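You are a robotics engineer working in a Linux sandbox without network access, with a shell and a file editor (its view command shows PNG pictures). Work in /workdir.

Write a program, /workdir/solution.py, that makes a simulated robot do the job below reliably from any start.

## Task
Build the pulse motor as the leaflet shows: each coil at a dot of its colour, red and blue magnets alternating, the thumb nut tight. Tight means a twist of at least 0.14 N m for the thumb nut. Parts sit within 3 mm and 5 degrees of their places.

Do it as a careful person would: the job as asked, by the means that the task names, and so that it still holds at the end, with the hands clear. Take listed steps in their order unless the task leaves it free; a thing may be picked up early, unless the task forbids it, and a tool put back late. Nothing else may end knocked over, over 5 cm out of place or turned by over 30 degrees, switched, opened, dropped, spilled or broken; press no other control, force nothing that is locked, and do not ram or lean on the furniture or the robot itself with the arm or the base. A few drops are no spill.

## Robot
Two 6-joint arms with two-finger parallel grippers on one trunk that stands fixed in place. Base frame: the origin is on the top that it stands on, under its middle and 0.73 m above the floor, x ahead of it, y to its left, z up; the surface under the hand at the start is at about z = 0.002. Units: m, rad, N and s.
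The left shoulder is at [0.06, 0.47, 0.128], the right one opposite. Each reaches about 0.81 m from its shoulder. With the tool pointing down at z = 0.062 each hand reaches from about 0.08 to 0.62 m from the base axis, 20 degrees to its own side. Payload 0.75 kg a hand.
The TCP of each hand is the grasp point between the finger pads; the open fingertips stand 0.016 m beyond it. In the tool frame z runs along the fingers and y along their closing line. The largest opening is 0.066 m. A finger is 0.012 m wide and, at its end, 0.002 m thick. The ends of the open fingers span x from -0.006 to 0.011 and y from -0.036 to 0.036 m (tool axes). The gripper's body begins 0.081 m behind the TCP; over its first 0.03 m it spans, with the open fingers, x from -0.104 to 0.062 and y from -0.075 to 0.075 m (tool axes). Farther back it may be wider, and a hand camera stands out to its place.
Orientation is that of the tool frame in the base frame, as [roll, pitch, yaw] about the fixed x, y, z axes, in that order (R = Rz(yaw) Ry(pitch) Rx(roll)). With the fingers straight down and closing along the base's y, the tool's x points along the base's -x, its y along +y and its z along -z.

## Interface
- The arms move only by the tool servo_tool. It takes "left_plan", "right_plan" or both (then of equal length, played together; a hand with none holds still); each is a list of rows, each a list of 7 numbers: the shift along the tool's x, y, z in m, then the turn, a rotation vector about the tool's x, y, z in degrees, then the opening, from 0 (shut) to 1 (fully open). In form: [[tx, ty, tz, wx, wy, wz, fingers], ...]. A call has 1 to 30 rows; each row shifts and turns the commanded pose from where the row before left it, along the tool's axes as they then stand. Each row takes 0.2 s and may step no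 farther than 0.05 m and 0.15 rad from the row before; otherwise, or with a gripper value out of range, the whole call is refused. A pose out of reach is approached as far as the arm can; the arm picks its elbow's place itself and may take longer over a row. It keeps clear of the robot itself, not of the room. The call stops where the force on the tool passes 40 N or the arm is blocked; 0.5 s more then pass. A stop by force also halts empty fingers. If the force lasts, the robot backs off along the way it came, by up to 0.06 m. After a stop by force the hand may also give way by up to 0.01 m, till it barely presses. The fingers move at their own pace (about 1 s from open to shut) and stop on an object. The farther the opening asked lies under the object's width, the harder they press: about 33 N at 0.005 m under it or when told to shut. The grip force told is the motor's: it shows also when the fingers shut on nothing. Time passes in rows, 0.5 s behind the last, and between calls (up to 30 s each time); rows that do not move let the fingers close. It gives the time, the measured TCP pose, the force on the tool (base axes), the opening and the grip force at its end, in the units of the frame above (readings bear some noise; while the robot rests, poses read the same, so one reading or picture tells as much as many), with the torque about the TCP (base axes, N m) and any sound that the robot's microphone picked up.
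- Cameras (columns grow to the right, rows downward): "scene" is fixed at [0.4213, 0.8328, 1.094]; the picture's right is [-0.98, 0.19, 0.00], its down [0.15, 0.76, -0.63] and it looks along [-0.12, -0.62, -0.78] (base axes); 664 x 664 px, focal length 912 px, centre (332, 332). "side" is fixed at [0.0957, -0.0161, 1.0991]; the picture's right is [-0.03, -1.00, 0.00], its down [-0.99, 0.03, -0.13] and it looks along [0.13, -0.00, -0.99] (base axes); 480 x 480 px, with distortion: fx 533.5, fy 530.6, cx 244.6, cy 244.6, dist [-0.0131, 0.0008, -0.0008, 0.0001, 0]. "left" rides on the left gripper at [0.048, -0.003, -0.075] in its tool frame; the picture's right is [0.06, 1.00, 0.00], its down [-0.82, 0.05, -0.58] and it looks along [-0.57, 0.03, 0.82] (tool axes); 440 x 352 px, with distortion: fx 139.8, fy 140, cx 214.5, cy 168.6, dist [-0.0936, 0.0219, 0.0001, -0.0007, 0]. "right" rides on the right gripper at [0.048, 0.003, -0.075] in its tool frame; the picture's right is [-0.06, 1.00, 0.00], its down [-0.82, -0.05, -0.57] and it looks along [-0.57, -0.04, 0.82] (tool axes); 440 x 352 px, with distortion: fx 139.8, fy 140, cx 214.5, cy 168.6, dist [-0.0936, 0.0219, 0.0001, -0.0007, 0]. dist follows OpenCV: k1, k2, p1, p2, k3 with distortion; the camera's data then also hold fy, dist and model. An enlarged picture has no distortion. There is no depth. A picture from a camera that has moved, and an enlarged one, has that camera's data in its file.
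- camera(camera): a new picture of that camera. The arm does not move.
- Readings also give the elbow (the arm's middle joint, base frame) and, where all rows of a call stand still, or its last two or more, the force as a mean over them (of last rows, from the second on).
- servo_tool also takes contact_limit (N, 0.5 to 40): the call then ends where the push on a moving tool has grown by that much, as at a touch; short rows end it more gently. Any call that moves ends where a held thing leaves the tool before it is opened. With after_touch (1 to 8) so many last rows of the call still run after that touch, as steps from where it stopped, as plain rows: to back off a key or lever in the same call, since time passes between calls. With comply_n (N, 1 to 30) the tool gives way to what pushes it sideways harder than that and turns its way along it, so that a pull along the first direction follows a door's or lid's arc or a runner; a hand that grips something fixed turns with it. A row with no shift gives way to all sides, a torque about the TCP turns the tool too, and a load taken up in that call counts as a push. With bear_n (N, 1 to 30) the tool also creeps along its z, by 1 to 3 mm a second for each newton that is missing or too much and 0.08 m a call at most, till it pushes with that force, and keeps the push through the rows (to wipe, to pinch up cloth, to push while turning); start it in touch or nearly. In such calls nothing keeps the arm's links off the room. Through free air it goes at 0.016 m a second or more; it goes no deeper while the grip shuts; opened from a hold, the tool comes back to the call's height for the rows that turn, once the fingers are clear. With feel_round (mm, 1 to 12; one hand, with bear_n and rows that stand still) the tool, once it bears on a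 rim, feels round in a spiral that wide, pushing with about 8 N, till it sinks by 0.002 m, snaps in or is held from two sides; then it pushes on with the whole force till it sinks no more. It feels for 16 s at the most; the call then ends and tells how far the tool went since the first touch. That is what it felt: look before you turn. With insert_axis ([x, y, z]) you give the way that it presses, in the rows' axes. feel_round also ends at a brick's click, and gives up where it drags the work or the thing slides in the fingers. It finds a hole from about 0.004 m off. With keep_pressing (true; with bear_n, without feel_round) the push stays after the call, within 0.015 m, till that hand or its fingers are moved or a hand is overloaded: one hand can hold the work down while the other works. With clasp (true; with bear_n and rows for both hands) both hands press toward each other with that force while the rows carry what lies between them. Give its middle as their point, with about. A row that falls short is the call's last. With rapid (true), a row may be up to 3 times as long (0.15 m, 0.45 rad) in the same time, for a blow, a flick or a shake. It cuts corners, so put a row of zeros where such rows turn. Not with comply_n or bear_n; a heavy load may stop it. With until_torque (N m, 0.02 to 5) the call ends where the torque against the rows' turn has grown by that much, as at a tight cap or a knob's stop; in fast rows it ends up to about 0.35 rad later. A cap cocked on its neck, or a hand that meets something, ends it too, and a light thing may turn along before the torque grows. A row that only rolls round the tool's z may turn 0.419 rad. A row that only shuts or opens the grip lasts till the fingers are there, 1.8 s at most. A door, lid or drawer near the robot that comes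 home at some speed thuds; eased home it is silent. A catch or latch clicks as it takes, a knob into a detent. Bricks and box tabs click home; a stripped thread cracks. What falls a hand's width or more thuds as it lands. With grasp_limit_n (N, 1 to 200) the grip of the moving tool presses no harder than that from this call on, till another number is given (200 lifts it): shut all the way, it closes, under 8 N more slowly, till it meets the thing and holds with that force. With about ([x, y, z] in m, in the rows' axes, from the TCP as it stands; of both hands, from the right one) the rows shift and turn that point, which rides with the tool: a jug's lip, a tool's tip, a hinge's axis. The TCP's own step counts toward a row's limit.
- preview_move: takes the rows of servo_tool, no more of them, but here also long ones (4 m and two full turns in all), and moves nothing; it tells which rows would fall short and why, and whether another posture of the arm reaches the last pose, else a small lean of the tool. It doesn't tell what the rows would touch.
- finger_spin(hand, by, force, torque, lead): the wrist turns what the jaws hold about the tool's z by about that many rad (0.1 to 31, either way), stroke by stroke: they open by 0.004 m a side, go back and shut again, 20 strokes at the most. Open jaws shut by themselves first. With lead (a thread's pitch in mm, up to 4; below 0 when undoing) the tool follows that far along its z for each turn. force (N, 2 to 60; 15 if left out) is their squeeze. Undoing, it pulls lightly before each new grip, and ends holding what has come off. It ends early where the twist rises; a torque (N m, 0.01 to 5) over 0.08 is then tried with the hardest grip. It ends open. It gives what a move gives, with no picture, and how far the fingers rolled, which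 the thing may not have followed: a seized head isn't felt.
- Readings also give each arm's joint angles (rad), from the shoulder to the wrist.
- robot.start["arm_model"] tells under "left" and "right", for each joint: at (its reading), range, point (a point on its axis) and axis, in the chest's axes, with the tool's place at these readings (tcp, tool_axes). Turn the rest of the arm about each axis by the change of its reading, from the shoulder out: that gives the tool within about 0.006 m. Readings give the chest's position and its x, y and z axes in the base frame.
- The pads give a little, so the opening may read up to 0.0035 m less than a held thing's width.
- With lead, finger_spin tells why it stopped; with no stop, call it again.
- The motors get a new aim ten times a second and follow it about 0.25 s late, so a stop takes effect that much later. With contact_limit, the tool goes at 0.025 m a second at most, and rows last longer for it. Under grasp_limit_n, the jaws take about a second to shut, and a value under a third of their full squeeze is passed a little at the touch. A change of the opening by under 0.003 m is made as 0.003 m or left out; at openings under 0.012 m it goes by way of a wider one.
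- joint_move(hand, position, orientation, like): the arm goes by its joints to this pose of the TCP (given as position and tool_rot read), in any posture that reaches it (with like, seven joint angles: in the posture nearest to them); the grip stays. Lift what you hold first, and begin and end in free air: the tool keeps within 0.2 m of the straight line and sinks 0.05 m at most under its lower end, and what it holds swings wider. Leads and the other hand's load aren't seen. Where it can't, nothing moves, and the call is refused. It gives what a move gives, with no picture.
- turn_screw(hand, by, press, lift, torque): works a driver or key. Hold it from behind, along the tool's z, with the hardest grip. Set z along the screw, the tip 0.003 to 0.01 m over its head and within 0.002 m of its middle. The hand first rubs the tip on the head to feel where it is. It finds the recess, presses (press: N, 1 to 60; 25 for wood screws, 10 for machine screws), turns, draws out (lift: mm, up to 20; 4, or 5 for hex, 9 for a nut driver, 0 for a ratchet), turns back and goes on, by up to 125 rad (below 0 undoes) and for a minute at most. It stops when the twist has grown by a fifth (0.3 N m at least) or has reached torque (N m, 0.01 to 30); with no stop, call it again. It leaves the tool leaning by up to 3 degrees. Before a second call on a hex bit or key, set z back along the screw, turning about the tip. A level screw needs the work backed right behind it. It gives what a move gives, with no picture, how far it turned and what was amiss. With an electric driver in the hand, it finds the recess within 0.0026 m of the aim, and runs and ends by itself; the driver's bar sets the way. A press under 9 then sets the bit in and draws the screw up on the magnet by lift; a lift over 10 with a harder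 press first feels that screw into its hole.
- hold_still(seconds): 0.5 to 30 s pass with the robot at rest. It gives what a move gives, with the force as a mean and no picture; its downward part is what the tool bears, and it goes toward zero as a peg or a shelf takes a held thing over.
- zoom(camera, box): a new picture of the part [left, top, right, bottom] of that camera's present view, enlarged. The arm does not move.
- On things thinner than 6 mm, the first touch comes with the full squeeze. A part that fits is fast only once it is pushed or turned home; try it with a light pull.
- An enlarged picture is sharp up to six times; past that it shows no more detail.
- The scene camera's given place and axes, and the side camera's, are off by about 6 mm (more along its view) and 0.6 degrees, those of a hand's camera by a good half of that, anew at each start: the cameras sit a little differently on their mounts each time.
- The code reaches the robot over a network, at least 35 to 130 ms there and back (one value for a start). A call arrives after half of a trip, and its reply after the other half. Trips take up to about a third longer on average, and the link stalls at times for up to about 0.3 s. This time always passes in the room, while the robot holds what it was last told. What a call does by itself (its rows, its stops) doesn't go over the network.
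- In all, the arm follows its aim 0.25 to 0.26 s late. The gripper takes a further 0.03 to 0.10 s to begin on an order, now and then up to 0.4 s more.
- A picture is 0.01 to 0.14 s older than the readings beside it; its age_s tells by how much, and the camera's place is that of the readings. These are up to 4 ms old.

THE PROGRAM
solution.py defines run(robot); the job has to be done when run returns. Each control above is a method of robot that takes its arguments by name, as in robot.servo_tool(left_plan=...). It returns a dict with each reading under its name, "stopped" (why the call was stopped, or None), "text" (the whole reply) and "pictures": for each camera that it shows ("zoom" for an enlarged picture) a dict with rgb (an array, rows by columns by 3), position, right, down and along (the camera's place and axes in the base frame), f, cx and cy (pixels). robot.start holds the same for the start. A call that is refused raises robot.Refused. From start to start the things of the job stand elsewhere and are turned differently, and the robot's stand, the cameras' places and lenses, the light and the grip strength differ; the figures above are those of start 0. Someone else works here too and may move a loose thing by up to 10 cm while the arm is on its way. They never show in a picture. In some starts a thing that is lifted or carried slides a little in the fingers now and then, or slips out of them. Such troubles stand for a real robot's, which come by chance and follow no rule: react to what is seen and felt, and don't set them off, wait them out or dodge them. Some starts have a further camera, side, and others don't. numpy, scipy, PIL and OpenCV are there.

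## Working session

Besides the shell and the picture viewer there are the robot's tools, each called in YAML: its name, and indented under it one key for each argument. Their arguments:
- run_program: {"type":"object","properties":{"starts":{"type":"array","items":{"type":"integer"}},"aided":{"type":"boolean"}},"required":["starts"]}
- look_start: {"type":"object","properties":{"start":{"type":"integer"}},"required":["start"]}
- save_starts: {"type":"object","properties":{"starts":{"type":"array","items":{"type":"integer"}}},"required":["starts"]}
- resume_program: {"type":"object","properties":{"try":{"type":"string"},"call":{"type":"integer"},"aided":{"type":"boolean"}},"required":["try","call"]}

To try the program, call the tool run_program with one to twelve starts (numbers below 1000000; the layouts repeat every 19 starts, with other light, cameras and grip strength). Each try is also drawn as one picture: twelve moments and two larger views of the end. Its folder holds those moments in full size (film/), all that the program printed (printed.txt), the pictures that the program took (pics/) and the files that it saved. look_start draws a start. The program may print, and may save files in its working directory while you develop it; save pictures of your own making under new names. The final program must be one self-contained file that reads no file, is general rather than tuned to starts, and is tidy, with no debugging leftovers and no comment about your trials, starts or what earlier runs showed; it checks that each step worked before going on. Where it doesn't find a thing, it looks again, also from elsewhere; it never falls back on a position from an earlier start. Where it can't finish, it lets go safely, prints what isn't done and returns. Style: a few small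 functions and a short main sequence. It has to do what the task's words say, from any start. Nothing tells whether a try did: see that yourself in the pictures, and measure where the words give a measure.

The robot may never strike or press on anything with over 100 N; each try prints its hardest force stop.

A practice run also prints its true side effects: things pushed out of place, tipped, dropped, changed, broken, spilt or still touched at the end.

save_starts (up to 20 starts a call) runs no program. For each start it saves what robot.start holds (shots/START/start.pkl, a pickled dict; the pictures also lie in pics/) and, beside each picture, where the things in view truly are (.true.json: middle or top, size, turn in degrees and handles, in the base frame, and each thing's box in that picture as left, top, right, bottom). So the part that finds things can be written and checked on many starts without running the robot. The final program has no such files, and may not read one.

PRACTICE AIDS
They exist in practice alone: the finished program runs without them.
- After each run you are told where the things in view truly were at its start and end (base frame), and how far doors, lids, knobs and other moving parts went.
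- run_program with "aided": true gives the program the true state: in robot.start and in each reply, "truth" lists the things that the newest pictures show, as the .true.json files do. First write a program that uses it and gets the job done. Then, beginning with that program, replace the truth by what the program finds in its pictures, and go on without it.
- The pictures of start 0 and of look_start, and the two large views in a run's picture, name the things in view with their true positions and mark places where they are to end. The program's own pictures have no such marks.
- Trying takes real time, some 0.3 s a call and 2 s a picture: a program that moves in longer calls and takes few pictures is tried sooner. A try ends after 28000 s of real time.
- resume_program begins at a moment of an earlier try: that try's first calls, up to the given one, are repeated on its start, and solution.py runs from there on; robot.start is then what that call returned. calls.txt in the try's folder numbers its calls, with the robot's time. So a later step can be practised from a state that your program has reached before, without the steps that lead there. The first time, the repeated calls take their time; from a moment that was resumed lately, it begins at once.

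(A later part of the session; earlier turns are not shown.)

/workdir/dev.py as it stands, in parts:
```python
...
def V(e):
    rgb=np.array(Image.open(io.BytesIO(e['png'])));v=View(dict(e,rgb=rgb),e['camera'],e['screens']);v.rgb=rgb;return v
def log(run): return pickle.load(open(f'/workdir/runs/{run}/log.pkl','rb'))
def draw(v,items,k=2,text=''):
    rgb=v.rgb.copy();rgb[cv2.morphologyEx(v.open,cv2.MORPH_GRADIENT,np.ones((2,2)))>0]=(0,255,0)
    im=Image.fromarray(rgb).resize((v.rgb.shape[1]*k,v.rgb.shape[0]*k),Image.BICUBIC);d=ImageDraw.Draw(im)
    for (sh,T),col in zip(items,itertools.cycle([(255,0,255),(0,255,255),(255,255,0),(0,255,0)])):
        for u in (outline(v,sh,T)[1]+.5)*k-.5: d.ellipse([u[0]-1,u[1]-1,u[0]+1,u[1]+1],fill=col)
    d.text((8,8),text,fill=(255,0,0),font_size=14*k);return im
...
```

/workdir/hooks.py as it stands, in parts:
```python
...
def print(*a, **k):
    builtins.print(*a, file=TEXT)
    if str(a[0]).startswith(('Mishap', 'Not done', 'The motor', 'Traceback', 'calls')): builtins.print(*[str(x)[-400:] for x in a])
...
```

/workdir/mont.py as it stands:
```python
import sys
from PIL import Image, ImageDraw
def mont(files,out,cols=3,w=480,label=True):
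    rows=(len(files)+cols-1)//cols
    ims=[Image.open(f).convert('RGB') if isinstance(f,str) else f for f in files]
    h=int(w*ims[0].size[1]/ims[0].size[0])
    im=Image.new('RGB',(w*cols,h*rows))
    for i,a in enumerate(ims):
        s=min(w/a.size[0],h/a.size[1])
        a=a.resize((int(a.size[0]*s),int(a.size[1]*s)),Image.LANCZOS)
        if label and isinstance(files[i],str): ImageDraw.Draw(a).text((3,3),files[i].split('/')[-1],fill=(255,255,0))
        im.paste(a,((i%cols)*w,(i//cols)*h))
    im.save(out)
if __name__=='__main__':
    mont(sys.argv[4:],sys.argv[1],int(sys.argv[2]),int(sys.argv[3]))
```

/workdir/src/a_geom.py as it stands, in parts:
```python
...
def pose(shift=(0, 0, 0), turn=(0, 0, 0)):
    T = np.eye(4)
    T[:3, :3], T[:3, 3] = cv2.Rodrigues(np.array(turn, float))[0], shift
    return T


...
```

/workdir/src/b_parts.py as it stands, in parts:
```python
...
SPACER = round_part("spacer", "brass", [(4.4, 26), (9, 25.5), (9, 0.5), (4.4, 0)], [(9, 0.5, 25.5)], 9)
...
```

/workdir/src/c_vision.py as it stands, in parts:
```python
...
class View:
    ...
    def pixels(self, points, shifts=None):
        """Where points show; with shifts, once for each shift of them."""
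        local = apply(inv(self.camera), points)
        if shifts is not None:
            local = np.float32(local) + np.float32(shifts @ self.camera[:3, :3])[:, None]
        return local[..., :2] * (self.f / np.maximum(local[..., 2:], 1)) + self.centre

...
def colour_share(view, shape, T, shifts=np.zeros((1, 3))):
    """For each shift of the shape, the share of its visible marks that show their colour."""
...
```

run_program:
  starts: [22,24,26,27,30,32,33,35,36,37]
  aided: true

```text
start 22: the program ran to its end; ended at 1379 s after 760 calls; force stops 0; side effects: cb fuse was pushed out of place; picture: runs/021_start22/film.png
truly, at the start (base frame, m): stator base middle [0.326, 0.006, 0.047], turned -90.0 degrees; yellow stator coil middle [0.116, 0.044, 0.011], turned 58.0 degrees; green stator coil middle [0.255, 0.217, 0.013], turned -24.0 degrees; white stator coil middle [0.438, 0.154, 0.013], turned -6.0 degrees; yellow stator coil middle [0.387, 0.235, 0.013], turned -11.0 degrees; green stator coil middle [0.083, 0.234, 0.011], turned 102.0 degrees; white stator coil middle [0.195, 0.11, 0.012], turned 125.0 degrees; brass spacer middle [0.53, 0.275, 0.013], turned 167.0 degrees; magnet rotor middle [0.415, -0.234, 0.016], turned 24.0 degrees; red magnet plug middle [0.186, -0.255, 0.012], turned 20.0 degrees; blue magnet plug middle [0.29, -0.232, 0.014], turned 34.0 degrees; red magnet plug middle [0.473, -0.056, 0.014], turned 3.0 degrees; blue magnet plug middle [0.285, -0.102, 0.014], turned 25.0 degrees; thrust collar middle [0.349, 0.15, 0.007], turned -135.0 degrees; thumb nut middle [0.432, 0.308, 0.011], turned 172.0 degrees; leaflet middle [0.624, -0.06, 0.133], turned -92.0 degrees
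truly, at the end (base frame, m): stator base middle [0.326, 0.006, 0.047], turned -90.0 degrees; yellow stator coil middle [0.116, 0.044, 0.011], turned 58.0 degrees; green stator coil middle [0.255, 0.217, 0.013], turned -24.0 degrees; white stator coil middle [0.438, 0.154, 0.013], turned -6.0 degrees; yellow stator coil middle [0.387, 0.235, 0.013], turned -11.0 degrees; green stator coil middle [0.083, 0.234, 0.011], turned 102.0 degrees; white stator coil middle [0.195, 0.11, 0.012], turned 125.0 degrees; brass spacer middle [0.53, 0.275, 0.013], turned 167.0 degrees; magnet rotor middle [0.415, -0.234, 0.016], turned 24.0 degrees; red magnet plug middle [0.186, -0.255, 0.012], turned 20.0 degrees; blue magnet plug middle [0.29, -0.232, 0.014], turned 34.0 degrees; red magnet plug middle [0.473, -0.056, 0.014], turned 3.0 degrees; blue magnet plug middle [0.285, -0.102, 0.014], turned 25.0 degrees; thrust collar middle [0.349, 0.15, 0.007], turned -135.0 degrees; thumb nut middle [0.432, 0.308, 0.011], turned 172.0 degrees; voltmeter middle [0.309, 0.449, 0.014], turned -86.0 degrees
Mishap: the spacer is not where it was.
Mishap: no spacer is to be seen where a hand can get at it.
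Mishap: the spacer is not where it was.
Mishap: the fingers have caught something besides the spacer.
Mishap: the spacer is not in the hand.
Mishap: the spacer does not slide on.
Mishap: the spacer has not stayed where it was put.
Mishap: the spacer is not where it was.
Not done: spacer, yellow coil, green coil, white coil, yellow coil, green coil, white coil, rotor, red magnet, red magnet, blue magnet, blue magnet, collar, thumb nut.
calls 760 pics 403 sim t 1378.5 real 2131 in calls 1575

start 24: the program ran to its end; ended at 818 s after 527 calls; force stops 0; side effects: none; picture: runs/021_start24/film.png
truly, at the start (base frame, m): stator base middle [0.347, 0.01, 0.047], turned -90.0 degrees; yellow stator coil middle [0.201, 0.196, 0.013], turned 76.0 degrees; green stator coil middle [0.339, 0.199, 0.013], turned -44.0 degrees; white stator coil middle [0.415, 0.148, 0.013], turned 8.0 degrees; yellow stator coil middle [0.4, 0.26, 0.013], turned 84.0 degrees; green stator coil middle [0.189, 0.123, 0.011], turned -98.0 degrees; white stator coil middle [0.276, 0.141, 0.013], turned -123.0 degrees; brass spacer middle [0.119, 0.264, 0.013], turned 154.0 degrees; magnet rotor middle [0.365, -0.237, 0.016], turned -78.0 degrees; red magnet plug middle [0.217, 0.027, 0.014], turned -101.0 degrees; blue magnet plug middle [0.223, -0.069, 0.014], turned 18.0 degrees; red magnet plug middle [0.253, -0.248, 0.014], turned -159.0 degrees; blue magnet plug middle [0.328, -0.37, 0.014], turned 134.0 degrees; thrust collar middle [0.359, 0.138, 0.007], turned -120.0 degrees; thumb nut middle [0.465, 0.259, 0.011], turned 61.0 degrees; leaflet middle [0.616, 0.011, 0.133], turned -89.0 degrees
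truly, at the end (base frame, m): stator base middle [0.344, 0.014, 0.047], turned -96.0 degrees; yellow stator coil middle [0.346, -0.035, 0.029], turned 68.0 degrees; green stator coil middle [0.39, -0.015, 0.029], turned -152.0 degrees; white stator coil middle [0.308, -0.006, 0.029], turned 11.0 degrees; yellow stator coil middle [0.357, 0.061, 0.029], turned -45.0 degrees; green stator coil middle [0.313, 0.042, 0.029], turned -25.0 degrees; white stator coil middle [0.396, 0.033, 0.029], turned -69.0 degrees; brass spacer middle [0.351, 0.013, 0.031], turned 166.0 degrees; magnet rotor middle [0.352, 0.014, 0.058], turned -114.0 degrees; red magnet plug middle [0.395, -0.005, 0.059], turned 146.0 degrees; blue magnet plug middle [0.372, 0.058, 0.059], turned 176.0 degrees; red magnet plug middle [0.308, 0.033, 0.059], turned -83.0 degrees; blue magnet plug middle [0.332, -0.03, 0.059], turned 20.0 degrees; thrust collar middle [0.351, 0.014, 0.077], turned -55.0 degrees; thumb nut middle [0.352, 0.013, 0.091], turned 101.0 degrees; bleed resistor middle [0.363, 0.448, 0.013], turned -95.0 degrees
Mishap: the white coil does not slide on.
The motor is built.
calls 527 pics 162 sim t 817.9 real 1592 in calls 1300

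start 26: the program ran to its end; ended at 802 s after 564 calls; force stops 0; side effects: none; picture: runs/021_start26/film.png
truly, at the start (base frame, m): stator base middle [0.316, -0.018, 0.047], turned -100.0 degrees; yellow stator coil middle [0.197, 0.114, 0.012], turned -107.0 degrees; green stator coil middle [0.34, 0.256, 0.013], turned -73.0 degrees; white stator coil middle [0.398, 0.183, 0.013], turned -73.0 degrees; yellow stator coil middle [0.474, 0.196, 0.013], turned 98.0 degrees; green stator coil middle [0.199, 0.192, 0.012], turned -122.0 degrees; white stator coil middle [0.275, 0.138, 0.013], turned -128.0 degrees; brass spacer middle [0.259, 0.287, 0.015], turned -80.0 degrees; magnet rotor middle [0.348, -0.309, 0.016], turned 102.0 degrees; red magnet plug middle [0.465, 0.0, 0.014], turned 172.0 degrees; blue magnet plug middle [0.284, -0.146, 0.014], turned 88.0 degrees; red magnet plug middle [0.131, -0.331, 0.012], turned 43.0 degrees; blue magnet plug middle [0.481, -0.189, 0.014], turned -82.0 degrees; thrust collar middle [0.452, 0.053, 0.007], turned -114.0 degrees; thumb nut middle [0.397, 0.253, 0.011], turned 96.0 degrees; terminal nut middle [0.335, 0.38, 0.011], turned -90.0 degrees
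truly, at the end (base frame, m): stator base middle [0.313, -0.015, 0.047], turned -106.0 degrees; yellow stator coil middle [0.307, -0.063, 0.029], turned -114.0 degrees; green stator coil middle [0.353, -0.052, 0.029], turned -37.0 degrees; white stator coil middle [0.274, -0.029, 0.029], turned -67.0 degrees; yellow stator coil middle [0.334, 0.029, 0.029], turned 167.0 degrees; green stator coil middle [0.288, 0.017, 0.029], turned 132.0 degrees; white stator coil middle [0.367, -0.006, 0.029], turned -83.0 degrees; brass spacer middle [0.32, -0.017, 0.031], turned -85.0 degrees; magnet rotor middle [0.32, -0.017, 0.058], turned 74.0 degrees; red magnet plug middle [0.366, -0.03, 0.059], turned 159.0 degrees; blue magnet plug middle [0.333, 0.029, 0.059], turned 82.0 degrees; red magnet plug middle [0.273, -0.004, 0.059], turned -32.0 degrees; blue magnet plug middle [0.306, -0.063, 0.059], turned -66.0 degrees; thrust collar middle [0.32, -0.017, 0.077], turned -136.0 degrees; thumb nut middle [0.32, -0.017, 0.091], turned 136.0 degrees; bleed resistor middle [0.363, 0.448, 0.013], turned -95.0 degrees
Mishap: the yellow coil is not where it was.
The motor is built.
calls 564 pics 158 sim t 802.1 real 1575 in calls 1321

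start 27: the program ran to its end; ended at 796 s after 535 calls; force stops 0; side effects: none; picture: runs/021_start27/film.png
truly, at the start (base frame, m): stator base middle [0.347, 0.01, 0.047], turned -90.0 degrees; yellow stator coil middle [0.175, -0.033, 0.011], turned 106.0 degrees; green stator coil middle [0.341, 0.22, 0.013], turned -53.0 degrees; white stator coil middle [0.477, 0.054, 0.013], turned 137.0 degrees; yellow stator coil middle [0.427, 0.128, 0.013], turned 64.0 degrees; green stator coil middle [0.212, 0.201, 0.013], turned 146.0 degrees; white stator coil middle [0.213, 0.062, 0.013], turned -164.0 degrees; brass spacer middle [0.429, 0.184, 0.015], turned -131.0 degrees; magnet rotor middle [0.388, -0.213, 0.016], turned -89.0 degrees; red magnet plug middle [0.132, -0.318, 0.012], turned -150.0 degrees; blue magnet plug middle [0.467, -0.088, 0.014], turned 128.0 degrees; red magnet plug middle [0.171, -0.172, 0.012], turned 98.0 degrees; blue magnet plug middle [0.261, -0.121, 0.014], turned 143.0 degrees; thrust collar middle [0.362, 0.164, 0.007], turned 43.0 degrees; thumb nut middle [0.384, 0.298, 0.011], turned -107.0 degrees; leaflet middle [0.625, -0.01, 0.133], turned -91.0 degrees
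truly, at the end (base frame, m): stator base middle [0.344, 0.016, 0.047], turned -92.0 degrees; yellow stator coil middle [0.35, -0.032, 0.029], turned -46.0 degrees; green stator coil middle [0.392, -0.01, 0.029], turned -25.0 degrees; white stator coil middle [0.309, -0.007, 0.029], turned 165.0 degrees; yellow stator coil middle [0.352, 0.063, 0.029], turned -48.0 degrees; green stator coil middle [0.311, 0.041, 0.029], turned -146.0 degrees; white stator coil middle [0.393, 0.038, 0.029], turned -95.0 degrees; brass spacer middle [0.351, 0.016, 0.031], turned -142.0 degrees; magnet rotor middle [0.351, 0.015, 0.058], turned -115.0 degrees; red magnet plug middle [0.307, 0.036, 0.059], turned 103.0 degrees; blue magnet plug middle [0.33, -0.028, 0.059], turned 165.0 degrees; red magnet plug middle [0.394, -0.005, 0.059], turned 74.0 degrees; blue magnet plug middle [0.371, 0.059, 0.059], turned 130.0 degrees; thrust collar middle [0.351, 0.016, 0.077], turned 137.0 degrees; thumb nut middle [0.351, 0.016, 0.091], turned -98.0 degrees; bleed resistor middle [0.363, 0.448, 0.013], turned -95.0 degrees
The motor is built.
calls 535 pics 150 sim t 796.2 real 1521 in calls 1261

start 30: the program ran to its end; ended at 919 s after 575 calls; force stops 0; side effects: none; picture: runs/021_start30/film.png
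truly, at the start (base frame, m): stator base middle [0.321, -0.126, 0.047], turned -3.0 degrees; yellow stator coil middle [0.182, 0.056, 0.013], turned -64.0 degrees; green stator coil middle [0.252, 0.183, 0.013], turned 61.0 degrees; white stator coil middle [0.388, 0.035, 0.013], turned -88.0 degrees; yellow stator coil middle [0.433, 0.114, 0.013], turned 92.0 degrees; green stator coil middle [0.116, 0.024, 0.011], turned 97.0 degrees; white stator coil middle [0.249, 0.101, 0.013], turned 19.0 degrees; brass spacer middle [0.399, 0.181, 0.015], turned 4.0 degrees; magnet rotor middle [0.279, -0.408, 0.016], turned 148.0 degrees; red magnet plug middle [0.115, -0.243, 0.012], turned -49.0 degrees; blue magnet plug middle [0.223, -0.242, 0.014], turned 89.0 degrees; red magnet plug middle [0.125, -0.068, 0.012], turned 109.0 degrees; blue magnet plug middle [0.075, -0.176, 0.012], turned -66.0 degrees; thrust collar middle [0.203, 0.284, 0.007], turned 123.0 degrees; thumb nut middle [0.346, 0.205, 0.011], turned 75.0 degrees; leaflet middle [0.579, -0.059, 0.133], turned -90.0 degrees
truly, at the end (base frame, m): stator base middle [0.321, -0.125, 0.047], turned -4.0 degrees; yellow stator coil middle [0.37, -0.121, 0.029], turned -98.0 degrees; green stator coil middle [0.295, -0.157, 0.029], turned 67.0 degrees; white stator coil middle [0.343, -0.161, 0.029], turned -32.0 degrees; yellow stator coil middle [0.274, -0.114, 0.029], turned 58.0 degrees; green stator coil middle [0.349, -0.078, 0.029], turned 123.0 degrees; white stator coil middle [0.301, -0.074, 0.029], turned -75.0 degrees; brass spacer middle [0.322, -0.117, 0.031], turned 0.0 degrees; magnet rotor middle [0.322, -0.117, 0.058], turned -176.0 degrees; red magnet plug middle [0.326, -0.166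, 0.059], turned -153.0 degrees; blue magnet plug middle [0.274, -0.121, 0.059], turned 93.0 degrees; red magnet plug middle [0.319, -0.07, 0.059], turned 125.0 degrees; blue magnet plug middle [0.37, -0.114, 0.059], turned -99.0 degrees; thrust collar middle [0.322, -0.118, 0.077], turned -43.0 degrees; thumb nut middle [0.322, -0.117, 0.091], turned -159.0 degrees; fuse cartridge middle [0.37, 0.398, 0.018], turned -90.0 degrees
Mishap: the spacer does not slide on.
Mishap: the spacer does not slide on.
The motor is built.
calls 575 pics 167 sim t 919.3 real 1661 in calls 1359

start 32: the program ran to its end; ended at 918 s after 614 calls; force stops 0; side effects: none; picture: runs/021_start32/film.png
truly, at the start (base frame, m): stator base middle [0.316, -0.034, 0.047], turned -86.0 degrees; yellow stator coil middle [0.215, 0.109, 0.013], turned -103.0 degrees; green stator coil middle [0.335, 0.212, 0.013], turned -48.0 degrees; white stator coil middle [0.481, -0.001, 0.013], turned -95.0 degrees; yellow stator coil middle [0.464, 0.109, 0.013], turned 69.0 degrees; green stator coil middle [0.243, 0.257, 0.013], turned 72.0 degrees; white stator coil middle [0.293, 0.146, 0.013], turned 121.0 degrees; brass spacer middle [0.229, 0.164, 0.015], turned -106.0 degrees; magnet rotor middle [0.406, -0.237, 0.016], turned 47.0 degrees; red magnet plug middle [0.199, -0.161, 0.013], turned -67.0 degrees; blue magnet plug middle [0.157, 0.092, 0.012], turned -25.0 degrees; red magnet plug middle [0.448, -0.055, 0.014], turned -124.0 degrees; blue magnet plug middle [0.153, -0.012, 0.012], turned 39.0 degrees; thrust collar middle [0.059, 0.1, 0.005], turned 44.0 degrees; thumb nut middle [0.483, 0.31, 0.011], turned 164.0 degrees; leaflet middle [0.619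, 0.01, 0.133], turned -90.0 degrees
truly, at the end (base frame, m): stator base middle [0.314, -0.029, 0.047], turned -89.0 degrees; yellow stator coil middle [0.323, -0.076, 0.029], turned -121.0 degrees; green stator coil middle [0.364, -0.052, 0.029], turned -126.0 degrees; white stator coil middle [0.281, -0.053, 0.029], turned -104.0 degrees; yellow stator coil middle [0.321, 0.019, 0.029], turned -80.0 degrees; green stator coil middle [0.279, -0.006, 0.029], turned 103.0 degrees; white stator coil middle [0.363, -0.004, 0.029], turned -118.0 degrees; brass spacer middle [0.322, -0.028, 0.031], turned -94.0 degrees; magnet rotor middle [0.322, -0.029, 0.058], turned 63.0 degrees; red magnet plug middle [0.344, 0.014, 0.059], turned -174.0 degrees; blue magnet plug middle [0.365, -0.051, 0.059], turned 26.0 degrees; red magnet plug middle [0.3, -0.071, 0.059], turned -111.0 degrees; blue magnet plug middle [0.28, -0.007, 0.059], turned 21.0 degrees; thrust collar middle [0.321, -0.029, 0.077], turned 17.0 degrees; thumb nut middle [0.322, -0.029, 0.091], turned -20.0 degrees; bleed resistor middle [0.363, 0.448, 0.013], turned -95.0 degrees
Mishap: the green coil does not go home.
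Mishap: the green coil does not go home.
Mishap: the green coil does not go home.
The motor is built.
calls 614 pics 165 sim t 917.9 real 1644 in calls 1374

start 33: the program ran to its end; ended at 884 s after 575 calls; force stops 0; side effects: none; picture: runs/021_start33/film.png
truly, at the start (base frame, m): stator base middle [0.298, -0.04, 0.047], turned -90.0 degrees; yellow stator coil middle [0.136, 0.103, 0.011], turned 122.0 degrees; green stator coil middle [0.193, 0.166, 0.013], turned 159.0 degrees; white stator coil middle [0.342, 0.086, 0.013], turned 6.0 degrees; yellow stator coil middle [0.404, 0.104, 0.013], turned 52.0 degrees; green stator coil middle [0.178, 0.226, 0.013], turned -83.0 degrees; white stator coil middle [0.262, 0.083, 0.013], turned 153.0 degrees; brass spacer middle [0.142, 0.02, 0.013], turned 164.0 degrees; magnet rotor middle [0.367, -0.263, 0.016], turned 21.0 degrees; red magnet plug middle [0.326, 0.154, 0.014], turned 28.0 degrees; blue magnet plug middle [0.235, -0.174, 0.014], turned 149.0 degrees; red magnet plug middle [0.197, -0.389, 0.014], turned 170.0 degrees; blue magnet plug middle [0.198, -0.248, 0.014], turned 48.0 degrees; thrust collar middle [0.11, 0.163, 0.005], turned -140.0 degrees; thumb nut middle [0.388, 0.266, 0.011], turned -179.0 degrees; leaflet middle [0.569, -0.04, 0.133], turned -90.0 degrees
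truly, at the end (base frame, m): stator base middle [0.296, -0.039, 0.047], turned -92.0 degrees; yellow stator coil middle [0.302, -0.088, 0.029], turned 100.0 degrees; green stator coil middle [0.344, -0.065, 0.029], turned -113.0 degrees; white stator coil middle [0.347, -0.018, 0.029], turned -7.0 degrees; yellow stator coil middle [0.306, 0.008, 0.029], turned -91.0 degrees; green stator coil middle [0.263, -0.013, 0.029], turned -36.0 degrees; white stator coil middle [0.261, -0.062, 0.029], turned 165.0 degrees; brass spacer middle [0.303, -0.039, 0.031], turned 142.0 degrees; magnet rotor middle [0.304, -0.039, 0.058], turned 37.0 degrees; red magnet plug middle [0.342, -0.01, 0.059], turned 156.0 degrees; blue magnet plug middle [0.275, -0.001, 0.059], turned 156.0 degrees; red magnet plug middle [0.265, -0.067, 0.059], turned -154.0 degrees; blue magnet plug middle [0.332, -0.078, 0.059], turned -176.0 degrees; thrust collar middle [0.303, -0.04, 0.077], turned -115.0 degrees; thumb nut middle [0.304, -0.039, 0.091], turned -64.0 degrees; fuse cartridge middle [0.37, 0.398, 0.018], turned -90.0 degrees
Mishap: the white coil is not where it was.
Mishap: the left arm stopped: stopped in row 5 (left hand): the held thing left the tool; the commanded pose is now the measured one.
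The motor is built.
calls 575 pics 174 sim t 883.6 real 1603 in calls 1302

start 35: the program ran to its end; ended at 931 s after 629 calls; force stops 0; side effects: none; picture: runs/021_start35/film.png
truly, at the start (base frame, m): stator base middle [0.369, -0.024, 0.047], turned -93.0 degrees; yellow stator coil middle [0.233, 0.134, 0.013], turned -4.0 degrees; green stator coil middle [0.271, 0.229, 0.013], turned 156.0 degrees; white stator coil middle [0.465, 0.138, 0.013], turned -76.0 degrees; yellow stator coil middle [0.364, 0.281, 0.013], turned -141.0 degrees; green stator coil middle [0.156, 0.163, 0.011], turned 158.0 degrees; white stator coil middle [0.334, 0.181, 0.013], turned 154.0 degrees; brass spacer middle [0.141, 0.04, 0.013], turned -169.0 degrees; magnet rotor middle [0.406, -0.242, 0.016], turned -2.0 degrees; red magnet plug middle [0.246, -0.074, 0.014], turned 66.0 degrees; blue magnet plug middle [0.177, -0.037, 0.012], turned 133.0 degrees; red magnet plug middle [0.303, -0.163, 0.014], turned 179.0 degrees; blue magnet plug middle [0.255, -0.196, 0.014], turned 54.0 degrees; thrust collar middle [0.578, 0.251, 0.005], turned 152.0 degrees; thumb nut middle [0.455, 0.201, 0.011], turned 151.0 degrees; terminal nut middle [0.335, 0.38, 0.011], turned -90.0 degrees
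truly, at the end (base frame, m): stator base middle [0.37, -0.025, 0.047], turned -97.0 degrees; yellow stator coil middle [0.372, -0.073, 0.029], turned -52.0 degrees; green stator coil middle [0.339, 0.003, 0.029], turned -172.0 degrees; white stator coil middle [0.333, -0.044, 0.029], turned 107.0 degrees; yellow stator coil middle [0.384, 0.022, 0.029], turned 72.0 degrees; green stator coil middle [0.416, -0.055, 0.029], turned -164.0 degrees; white stator coil middle [0.422, -0.007, 0.029], turned -94.0 degrees; brass spacer middle [0.378, -0.026, 0.031], turned 83.0 degrees; magnet rotor middle [0.378, -0.026, 0.058], turned -44.0 degrees; red magnet plug middle [0.412, -0.059, 0.059], turned 32.0 degrees; blue magnet plug middle [0.345, -0.06, 0.059], turned 99.0 degrees; red magnet plug middle [0.344, 0.008, 0.059], turned 164.0 degrees; blue magnet plug middle [0.411, 0.009, 0.059], turned 28.0 degrees; thrust collar middle [0.378, -0.026, 0.077], turned 156.0 degrees; thumb nut middle [0.378, -0.026, 0.091], turned -96.0 degrees; bleed resistor middle [0.363, 0.448, 0.013], turned -95.0 degrees
Mishap: the white coil does not go home.
Mishap: the white coil does not go home.
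Mishap: the white coil does not go home.
The motor is built.
calls 629 pics 173 sim t 931.3 real 1687 in calls 1379

start 36: the program ran to its end; ended at 861 s after 601 calls; force stops 0; side effects: none; picture: runs/021_start36/film.png
truly, at the start (base frame, m): stator base middle [0.34, -0.056, 0.047], turned 0.0 degrees; yellow stator coil middle [0.174, 0.058, 0.011], turned -140.0 degrees; green stator coil middle [0.319, 0.216, 0.013], turned 147.0 degrees; white stator coil middle [0.298, 0.078, 0.013], turned 48.0 degrees; yellow stator coil middle [0.37, 0.124, 0.013], turned 40.0 degrees; green stator coil middle [0.3, 0.149, 0.013], turned 176.0 degrees; white stator coil middle [0.205, 0.174, 0.013], turned 166.0 degrees; brass spacer middle [0.418, 0.068, 0.015], turned -72.0 degrees; magnet rotor middle [0.36, -0.245, 0.016], turned 152.0 degrees; red magnet plug middle [0.123, -0.034, 0.012], turned 146.0 degrees; blue magnet plug middle [0.23, -0.076, 0.014], turned -34.0 degrees; red magnet plug middle [0.174, -0.052, 0.012], turned -87.0 degrees; blue magnet plug middle [0.153, -0.229, 0.012], turned 132.0 degrees; thrust collar middle [0.373, 0.19, 0.007], turned 134.0 degrees; thumb nut middle [0.346, 0.329, 0.01], turned 80.0 degrees; terminal nut middle [0.335, 0.38, 0.011], turned -90.0 degrees
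truly, at the end (base frame, m): stator base middle [0.336, -0.054, 0.047], turned -7.0 degrees; yellow stator coil middle [0.384, -0.053, 0.029], turned 173.0 degrees; green stator coil middle [0.307, -0.084, 0.029], turned 133.0 degrees; white stator coil middle [0.318, -0.002, 0.029], turned -59.0 degrees; yellow stator coil middle [0.289, -0.04, 0.029], turned 74.0 degrees; green stator coil middle [0.366, -0.008, 0.029], turned -71.0 degrees; white stator coil middle [0.355, -0.09, 0.029], turned -149.0 degrees; brass spacer middle [0.337, -0.046, 0.031], turned -69.0 degrees; magnet rotor middle [0.337, -0.046, 0.058], turned 171.0 degrees; red magnet plug middle [0.33, -0.094, 0.059], turned -144.0 degrees; blue magnet plug middle [0.29, -0.039, 0.059], turned 40.0 degrees; red magnet plug middle [0.344, 0.001, 0.059], turned -114.0 degrees; blue magnet plug middle [0.385, -0.054, 0.059], turned 100.0 degrees; thrust collar middle [0.337, -0.046, 0.077], turned 106.0 degrees; thumb nut middle [0.337, -0.046, 0.091], turned 141.0 degrees; voltmeter middle [0.303, 0.448, 0.014], turned -86.0 degrees
Mishap: the green coil does not go home.
Mishap: the green coil does not slide on.
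The motor is built.
calls 601 pics 164 sim t 861.4 real 1608 in calls 1350

start 37: the program ran to its end; ended at 792 s after 538 calls; force stops 0; side effects: none; picture: runs/021_start37/film.png
truly, at the start (base frame, m): stator base middle [0.344, 0.004, 0.047], turned 178.0 degrees; yellow stator coil middle [0.131, 0.107, 0.011], turned -88.0 degrees; green stator coil middle [0.24, 0.18, 0.013], turned -139.0 degrees; white stator coil middle [0.396, 0.143, 0.013], turned 9.0 degrees; yellow stator coil middle [0.361, 0.224, 0.013], turned -68.0 degrees; green stator coil middle [0.097, 0.19, 0.011], turned -3.0 degrees; white stator coil middle [0.305, 0.157, 0.013], turned -112.0 degrees; brass spacer middle [0.174, 0.053, 0.013], turned -5.0 degrees; magnet rotor middle [0.3, -0.216, 0.016], turned -62.0 degrees; red magnet plug middle [0.218, 0.072, 0.014], turned 30.0 degrees; blue magnet plug middle [0.311, -0.337, 0.014], turned 35.0 degrees; red magnet plug middle [0.185, -0.183, 0.012], turned 15.0 degrees; blue magnet plug middle [0.199, -0.045, 0.013], turned 33.0 degrees; thrust collar middle [0.477, -0.05, 0.007], turned -111.0 degrees; thumb nut middle [0.466, 0.183, 0.011], turned -56.0 degrees; terminal nut middle [0.335, 0.38, 0.011], turned -90.0 degrees
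truly, at the end (base frame, m): stator base middle [0.343, -0.004, 0.047], turned 171.0 degrees; yellow stator coil middle [0.39, -0.019, 0.029], turned 163.0 degrees; green stator coil middle [0.372, 0.026, 0.029], turned -88.0 degrees; white stator coil middle [0.359, -0.056, 0.029], turned -150.0 degrees; yellow stator coil middle [0.294, -0.004, 0.029], turned -147.0 degrees; green stator coil middle [0.312, -0.048, 0.029], turned 68.0 degrees; white stator coil middle [0.325, 0.033, 0.029], turned -90.0 degrees; brass spacer middle [0.341, -0.012, 0.031], turned 31.0 degrees; magnet rotor middle [0.342, -0.011, 0.058], turned -147.0 degrees; red magnet plug middle [0.316, 0.029, 0.059], turned 126.0 degrees; blue magnet plug middle [0.302, -0.038, 0.059], turned -30.0 degrees; red magnet plug middle [0.368, -0.051, 0.059], turned -2.0 degrees; blue magnet plug middle [0.382, 0.015, 0.059], turned 55.0 degrees; thrust collar middle [0.342, -0.011, 0.077], turned -98.0 degrees; thumb nut middle [0.342, -0.012, 0.091], turned 126.0 degrees; bleed resistor middle [0.363, 0.448, 0.013], turned -95.0 degrees
Mishap: the spacer is not where it was.
The motor is built.
calls 538 pics 155 sim t 791.7 real 1472 in calls 1218
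```

```bash
cd /workdir && grep -E "found spacer|Mishap|spacer cost|  ends \[" runs/021_start22/log.txt | cut -c1-150 | head -50; cat > x.py <<'E'
from dev import *
ims=[]
for run in ('021_start22','016_start3'):
  L=log(run)
  for i,e in enumerate(L[:110]):
    if e['fits'] and e['fits'][0][0]['name'] in('base','leaflet'): continue
    v=V(e);uv=v.pixels([(530,275,13)])[0]
    if (uv>0).all() and (uv<(440,351)).all() and len(ims)<8:
        ims.append(draw(v,[(SPACER,pose((530,275,0)))],1,f'{run} {i}')); print(run,i,v.camera[:3,3],[(f[0]['name'],f[3]) for f in e['fits']],colour_share(v,SPACER,pose((530,275,0))))
mont(ims,'v/a.png',4,440)
E
python3 x.py
```

```text
  found spacer [531.45 279.76  -5.33] q 0.66 tilt 13 low -19.7 room 84.3 False True
  found spacer [529.   279.43  -3.76] q 0.85 tilt 0 low -16.5 room 82.0 False True
  found spacer [528.07 277.88  -4.28] q 0.83 tilt 0 low -17.0 room 81.6 False True
  found spacer [249.4  -60.56  99.31] q 0.71 tilt 88 low 89.9 room 61.4 True True
  ends [245.57 -55.51 104.94] [-0.01 -0.99 -0.11]
  found spacer [566.04 -61.63  -4.22] q 0.66 tilt 101 low -15.4 room -44.1 False False
  found spacer [257.07 -68.82 113.96] q 0.65 tilt 69 low 101.0 room 6.7 True False
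  found spacer [306.38 469.66  25.36] q 0.59 tilt 93 low 15.8 room 141.4 False False
  found spacer [428.09 449.86  17.66] q 0.57 tilt 0 low 4.9 room 84.8 True False
spacer cost 2.7 right lean 0 None call 208
Mishap: the spacer is not where it was.
  found spacer [537.92 273.99   1.71] q 0.81 tilt 0 low -11.0 room 92.1 False True
  found spacer [535.06 273.12  -0.65] q 0.76 tilt 0 low -13.4 room 89.7 False True
  found spacer [199.17 -24.87  83.29] q 0.65 tilt 103 low 71.7 room 60.9 False True
  found spacer [ 204.08 -131.56   22.61] q 0.60 tilt 107 low 10.3 room 78.4 True True
  ends [ 204.51 -128.89   22.96] [-0.95 -0.1   0.29]
  found spacer [308.84 431.65  27.18] q 0.60 tilt 88 low 17.8 room 146.8 False True
  found spacer [526.07  82.91   5.03] q 0.58 tilt 64 low -8.7 room -0.3 True True
  ends [527.65  67.9   -0.9 ] [-0.02  0.97  0.22]
  found spacer [546.48  82.07  18.05] q 0.56 tilt 85 low 7.9 room -11.8 False True
Mishap: no spacer is to be seen where a hand can get at it.
  found spacer [534.53 276.6   -3.28] q 0.82 tilt 0 low -16.0 room 88.1 False True
  found spacer [309.85 435.86  -6.47] q 0.72 tilt 87 low -16.2 room 147.2 False True
  found spacer [ 130.81 -135.67    5.53] q 0.66 tilt 103 low -6.1 room 123.8 True True
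  ends [ 130.81 -135.67    5.53] [ 0.96 -0.17  0.22]
  found spacer [306.23 464.15  11.8 ] q 0.62 tilt 89 low 2.6 room 141.3 True True
  ends [297.12 463.81   2.02] [ 0.94  0.09 -0.33]
spacer cost 13.6 left lean 90 [  0.5    0.87   0.   173.62 -11.04  10.  ] call 398
Mishap: the spacer is not where it was.
  found spacer [309.53 443.86  17.37] q 0.77 tilt 110 low 4.6 room 145.9 True True
  ends [312.13 450.33  12.67] [-0.08  0.96 -0.26]
  found spacer [429.26 455.18  -6.45] q 0.61 tilt 0 low -19.2 room 71.9 False False
  found spacer [303.71 460.19  15.13] q 0.57 tilt 99 low 4.2 room 0.1 True False
  found spacer [307.99 432.94  15.  ] q 0.56 tilt 97 low 4.4 room 4.7 True False
spacer cost 12.7 left lean 69 [  0.5    0.87   0.   173.62 -11.04  10.  ] call 422
Mishap: the fingers have caught something besides the spacer.
  found spacer [531.98 275.07  -3.39] q 0.80 tilt 0 low -16.1 room 86.2 False True
  found spacer [314.35 457.82  -2.78] q 0.70 tilt 83 low -13.2 room 149.6 False True
  found spacer [250.45 -56.39  99.77] q 0.67 tilt 76 low 87.9 room 62.2 True True
  ends [244.6  -51.41 105.94] [-0.02 -1.    0.04]
  found spacer [311.78 440.21  -8.5 ] q 0.64 tilt 92 low -17.8 room 148.5 False False
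  found spacer [314.84 433.21  22.88] q 0.61 tilt 95 low 12.7 room 152.5 True False
  found spacer [316.   432.32  17.89] q 0.58 tilt 91 low 8.6 room 153.8 True False
  found spacer [522.36 -16.75  26.6 ] q 0.57 tilt 42 low 11.1 room 10.4 True False
spacer cost 2.4 right lean 0 None call 516
Mishap: the spacer is not in the hand.
  found spacer [535.17 273.47  -1.73] q 0.76 tilt 0 low -14.5 room 89.7 False True
  found spacer [173.71  31.97   3.31] q 0.66 tilt 98 low -7.4 room 39.0 True True
  ends [173.74  32.12   3.3 ] [ 0.98 -0.16  0.14]
  found spacer [423.36 449.89  21.09] q 0.66 tilt 13 low 6.7 room 90.6 True True
021_start22 55 [477.33 108.99 237.73] [] [0.45]
021_start22 56 [560.23 220.46 283.76] [] [0.76]
021_start22 57 [560.23 220.46 283.76] [('spacer', np.float64(0.6574344023323614))] [0.71]
021_start22 58 [410.9  221.57 284.97] [] [0.71]
021_start22 69 [378.14 398.88 284.98] [] [0.]
021_start22 71 [530.19 406.46 283.03] [] [0.91]
021_start22 74 [576.12 414.38 282.89] [] [0.73]
021_start22 75 [552.24 419.43 284.02] [] [0.9]
```

View /workdir/v/a.png

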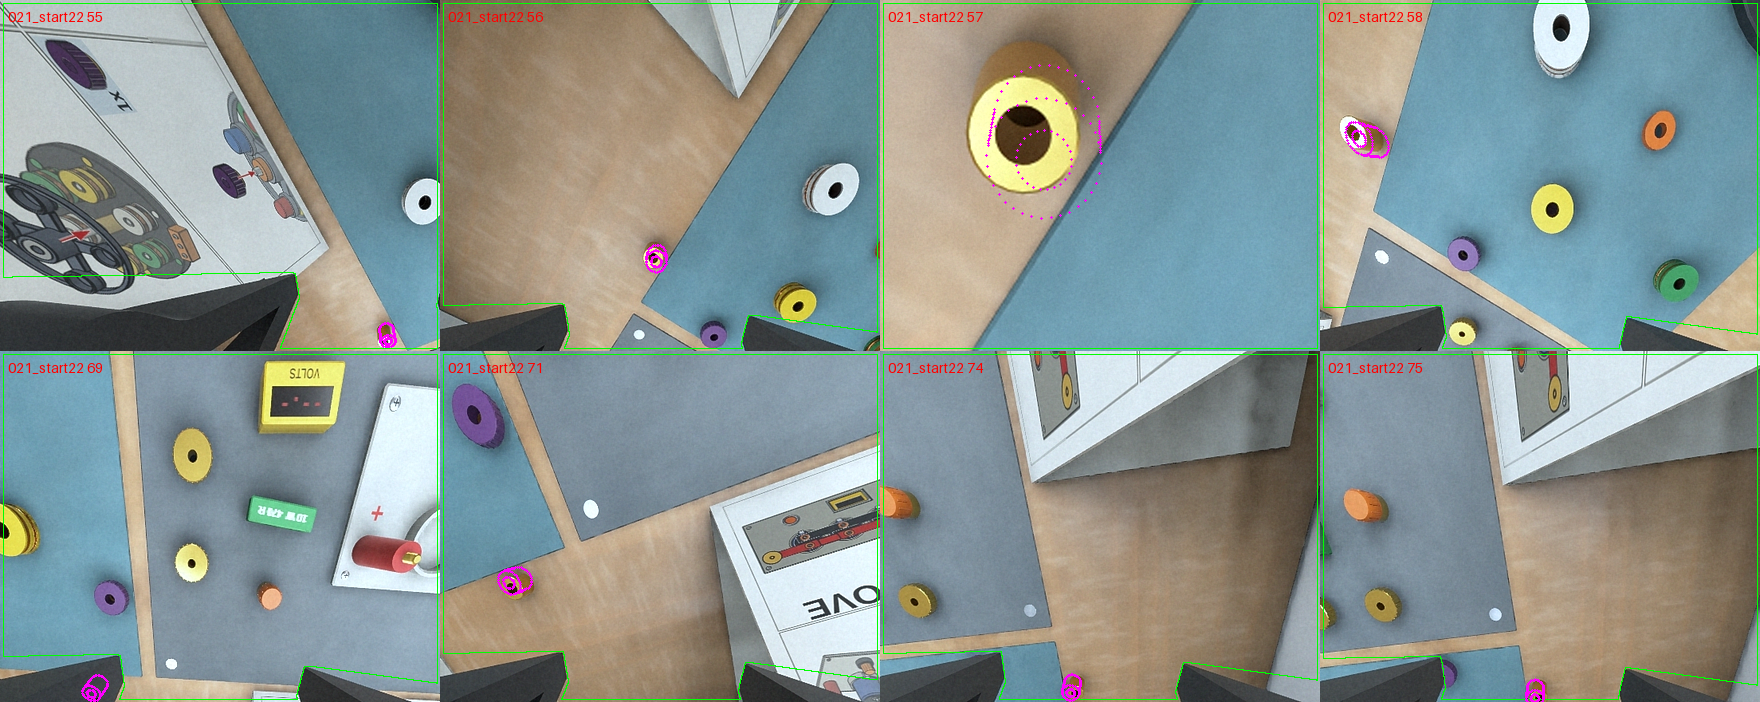

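```bash
cd /workdir && grep -B3 "q 0.8. tilt 0 low -1" runs/021_start22/log.txt | grep "pic.*q 0.8" | head -4; grep -h -B1 "q 0\.[7-9].* tilt 0 low" runs/021_start*/log.txt | grep found | awk '{for(i=1;i<=NF;i++) if($i=="low") print $2,$3,$(i+1)}' | sed 's/\[.* / /' | python3 -c "
import sys,collections,numpy as np
G=collections.defaultdict(list)
for l in sys.stdin: *n,v=l.split(); G[' '.join(n)].append(float(v))
for k,v in G.items(): print(k,np.sort(v))
"; awk '/STATE s0/{p=1} p' runs/021_start30/log.txt | cut -c1-140 | head -62
```

```text
   [pic 38 red magnet q 0.88 c 0.93]
   [pic 78 spacer q 0.85 c 0.95]
   [pic 155 spacer q 0.81 c 0.43]
   [pic 180 spacer q 0.82 c 0.42]
red magnet [-2.  -1.8 -1.8 -1.2 -1.1 -0.7 -0.5 -0.5 -0.5 -0.2 -0.1  0.1  0.1  0.4
  0.5  1.2  3.7  4.5]
blue magnet [-2.2 -1.4 -1.1 -1.1 -0.5 -0.4 -0.2  0.2  0.3  0.4  0.4  0.6  0.6  0.9
  1.3  1.6  1.6  2.   2.5  2.7]
rotor [-0.7 -0.1  0.   0.1  0.4  0.9  1.9]
yellow coil [-2.8 -1.8 -1.6 -1.5 -1.1 -0.4  0.   0.5  1.   1.   1.3  1.8  1.9  2.
  2.1  2.2  2.3  2.6  2.7  3.6]
white coil [-0.9 -0.2  0.2  0.6  0.8  0.8  0.9  1.   1.2  1.4  1.4  1.5  1.5  1.6
  1.9  1.9  2.1  2.3  2.5  3.2]
thumb nut [1.3 2.7 3.  3.2 3.4 3.7 4.1 4.4 4.6 4.8]
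green coil [-2.5 -1.  -0.6 -0.4 -0.4 -0.3 -0.1  0.4  0.5  0.6  0.8  0.9  1.   1.8
  1.8  1.9  2.2  2.7  2.9]
spacer [-17.3 -17.  -16.5 -16.1 -16.  -14.5 -13.4 -11.   -3.9  -2.9  -2.   -1.3
  -1.    0.3   0.6   0.8   2.8  30.9]
collar [-3.4 -1.8 -0.3  1.2  1.8]
STATE s0 112 239.3
spacer cost 3.2 left lean 34 None call 112
   [pic 64 spacer q 1.00 c 1.00]
  seen [-1.74 -1.16  1.23 -0.63  1.13 -0.  ] [404.95 186.53  -0.75]
  at [-0.12 -0.73  0.11]
   [pic 65 spacer q 0.97 c 1.00]
  load [-0.86  0.43  0.02 -0.24 -0.78 -0.16] 16.7
   [pic 66 base q 0.79 c 0.83]
  host [-0.54  0.4   0.38  0.02  0.02  0.09] [ 336.26 -116.71    2.66]
   [pic 67 base q 0.91 c 1.00]
  again [ 2.68  0.38 -1.53  0.16 -0.62  0.33] [ 2.53  0.23 -1.51]
   [pic 68 spacer q 1.00 c 1.00]
  load [ 0.18 -0.01 -0.22  0.04  0.03  0.03] 16.7
   sink [ 0.48 -0.23 73.17] [-6.0, 9.2, -0.5]
   sink [ 0.63 -0.78 73.75] [-1.1, 1.2, 3.8]
   sink [ 0.84 -0.95 73.62] [4.2, -5.4, 10.6]
Mishap: the spacer does not slide on.
   at call 128
STATE t129 129 264.0
   [pic 69 base q 0.80 c 1.00]
  host [-0.56 -0.43 -0.85  0.04  0.03 -0.17] [ 335.69 -117.12    1.81]
   [pic 70 base q 0.88 c 1.00]
  again [ 2.12  0.36 -0.03  0.12 -0.67  0.38] [ 1.95  0.24 -0.02]
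   [pic 71 spacer q 1.00 c 1.00]
  load [ 0.07 -0.07 -0.01  0.04  0.01  0.03] 16.7
   sink [ 0.37 -0.2  71.63] [-2.4, 2.7, 1.2]
   sink [ 0.09 -0.41 71.8 ] [-0.5, 0.4, 2.9]
   sink [ 0.   -0.36 70.82] [-7.0, 8.9, 3.4]
   sink [-0.28 -0.57 71.  ] [-1.9, 3.5, 3.5]
   sink [-0.57 -0.78 71.17] [-4.9, 7.0, 4.4]
   sink [-0.56 -0.78 71.17] [-2.2, 3.0, 8.1]
   sink [-0.08 -0.85 70.48] [-7.2, 10.7, 6.9]
Mishap: the spacer does not slide on.
   at call 144
STATE t145 145 281.6
   [pic 72 base q 0.79 c 1.00]
  host [ 1.34  0.09 -0.41 -0.01 -0.05  0.11] [ 337.04 -117.09    1.41]
   [pic 73 base q 0.88 c 1.00]
  again [ 2.15  0.65 -0.26  0.05 -0.58  0.37] [ 2.01  0.55 -0.24]
   [pic 74 spacer q 1.00 c 1.00]
  load [ 0.09 -0.12  0.32  0.77  1.65  0.49] 16.7
   sink [ 1.02 -0.05 73.5 ] [-1.2, 0.9, 1.2]
   sink [-2.37 -0.61 69.65] [-1.5, 0.3, 1.3]
   sink [-1.95 -0.5  67.54] [-3.3, 3.7, -0.8]
   [pic 75 spacer q 0.70 c 0.73]
  placed [ 0.1   1.51 -0.41  1.05  1.84 -0.04] tilt 2.6
  sits [-1.32  0.98 -0.34]
STATE s1 160 302.7
yellow coil cost 1.1 right lean 0 None call 160
   [pic 76 yellow coil q 0.90 c 0.86]
  seen [-0.31  0.57  1.13  0.02 -0.47 -0.  ] [194.93  57.46   2.16]
  at [ 0.01 -0.33  0.07]
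   [pic 77 yellow coil q 0.94 c 0.83]
  load [ 1.78 -0.15  1.2  -0.23  0.07 -0.  ] 33.1
   [pic 78 base q 0.84 c 1.00]
  host [-0.34 -0.2   0.66 -0.01 -0.12 -0.05] [ 336.68 -117.27    2.07]
   [pic 79 base q 0.89 c 1.00]
  again [-0.31  0.09  0.31 -0.18  0.06  0.06] [-0.28  0.2   0.26]
   [pic 80 yellow coil q 0.95 c 0.89]
  load [ 0.04 -0.   -0.06  0.03  0.17 -0.  ] 33.1
   sink [-0.17 -0.69 20.  ] [-3.9, -4.5, 0.3]
   sink [-0.31  0.72 19.02] [-3.6, -4.2, 2.0]
```

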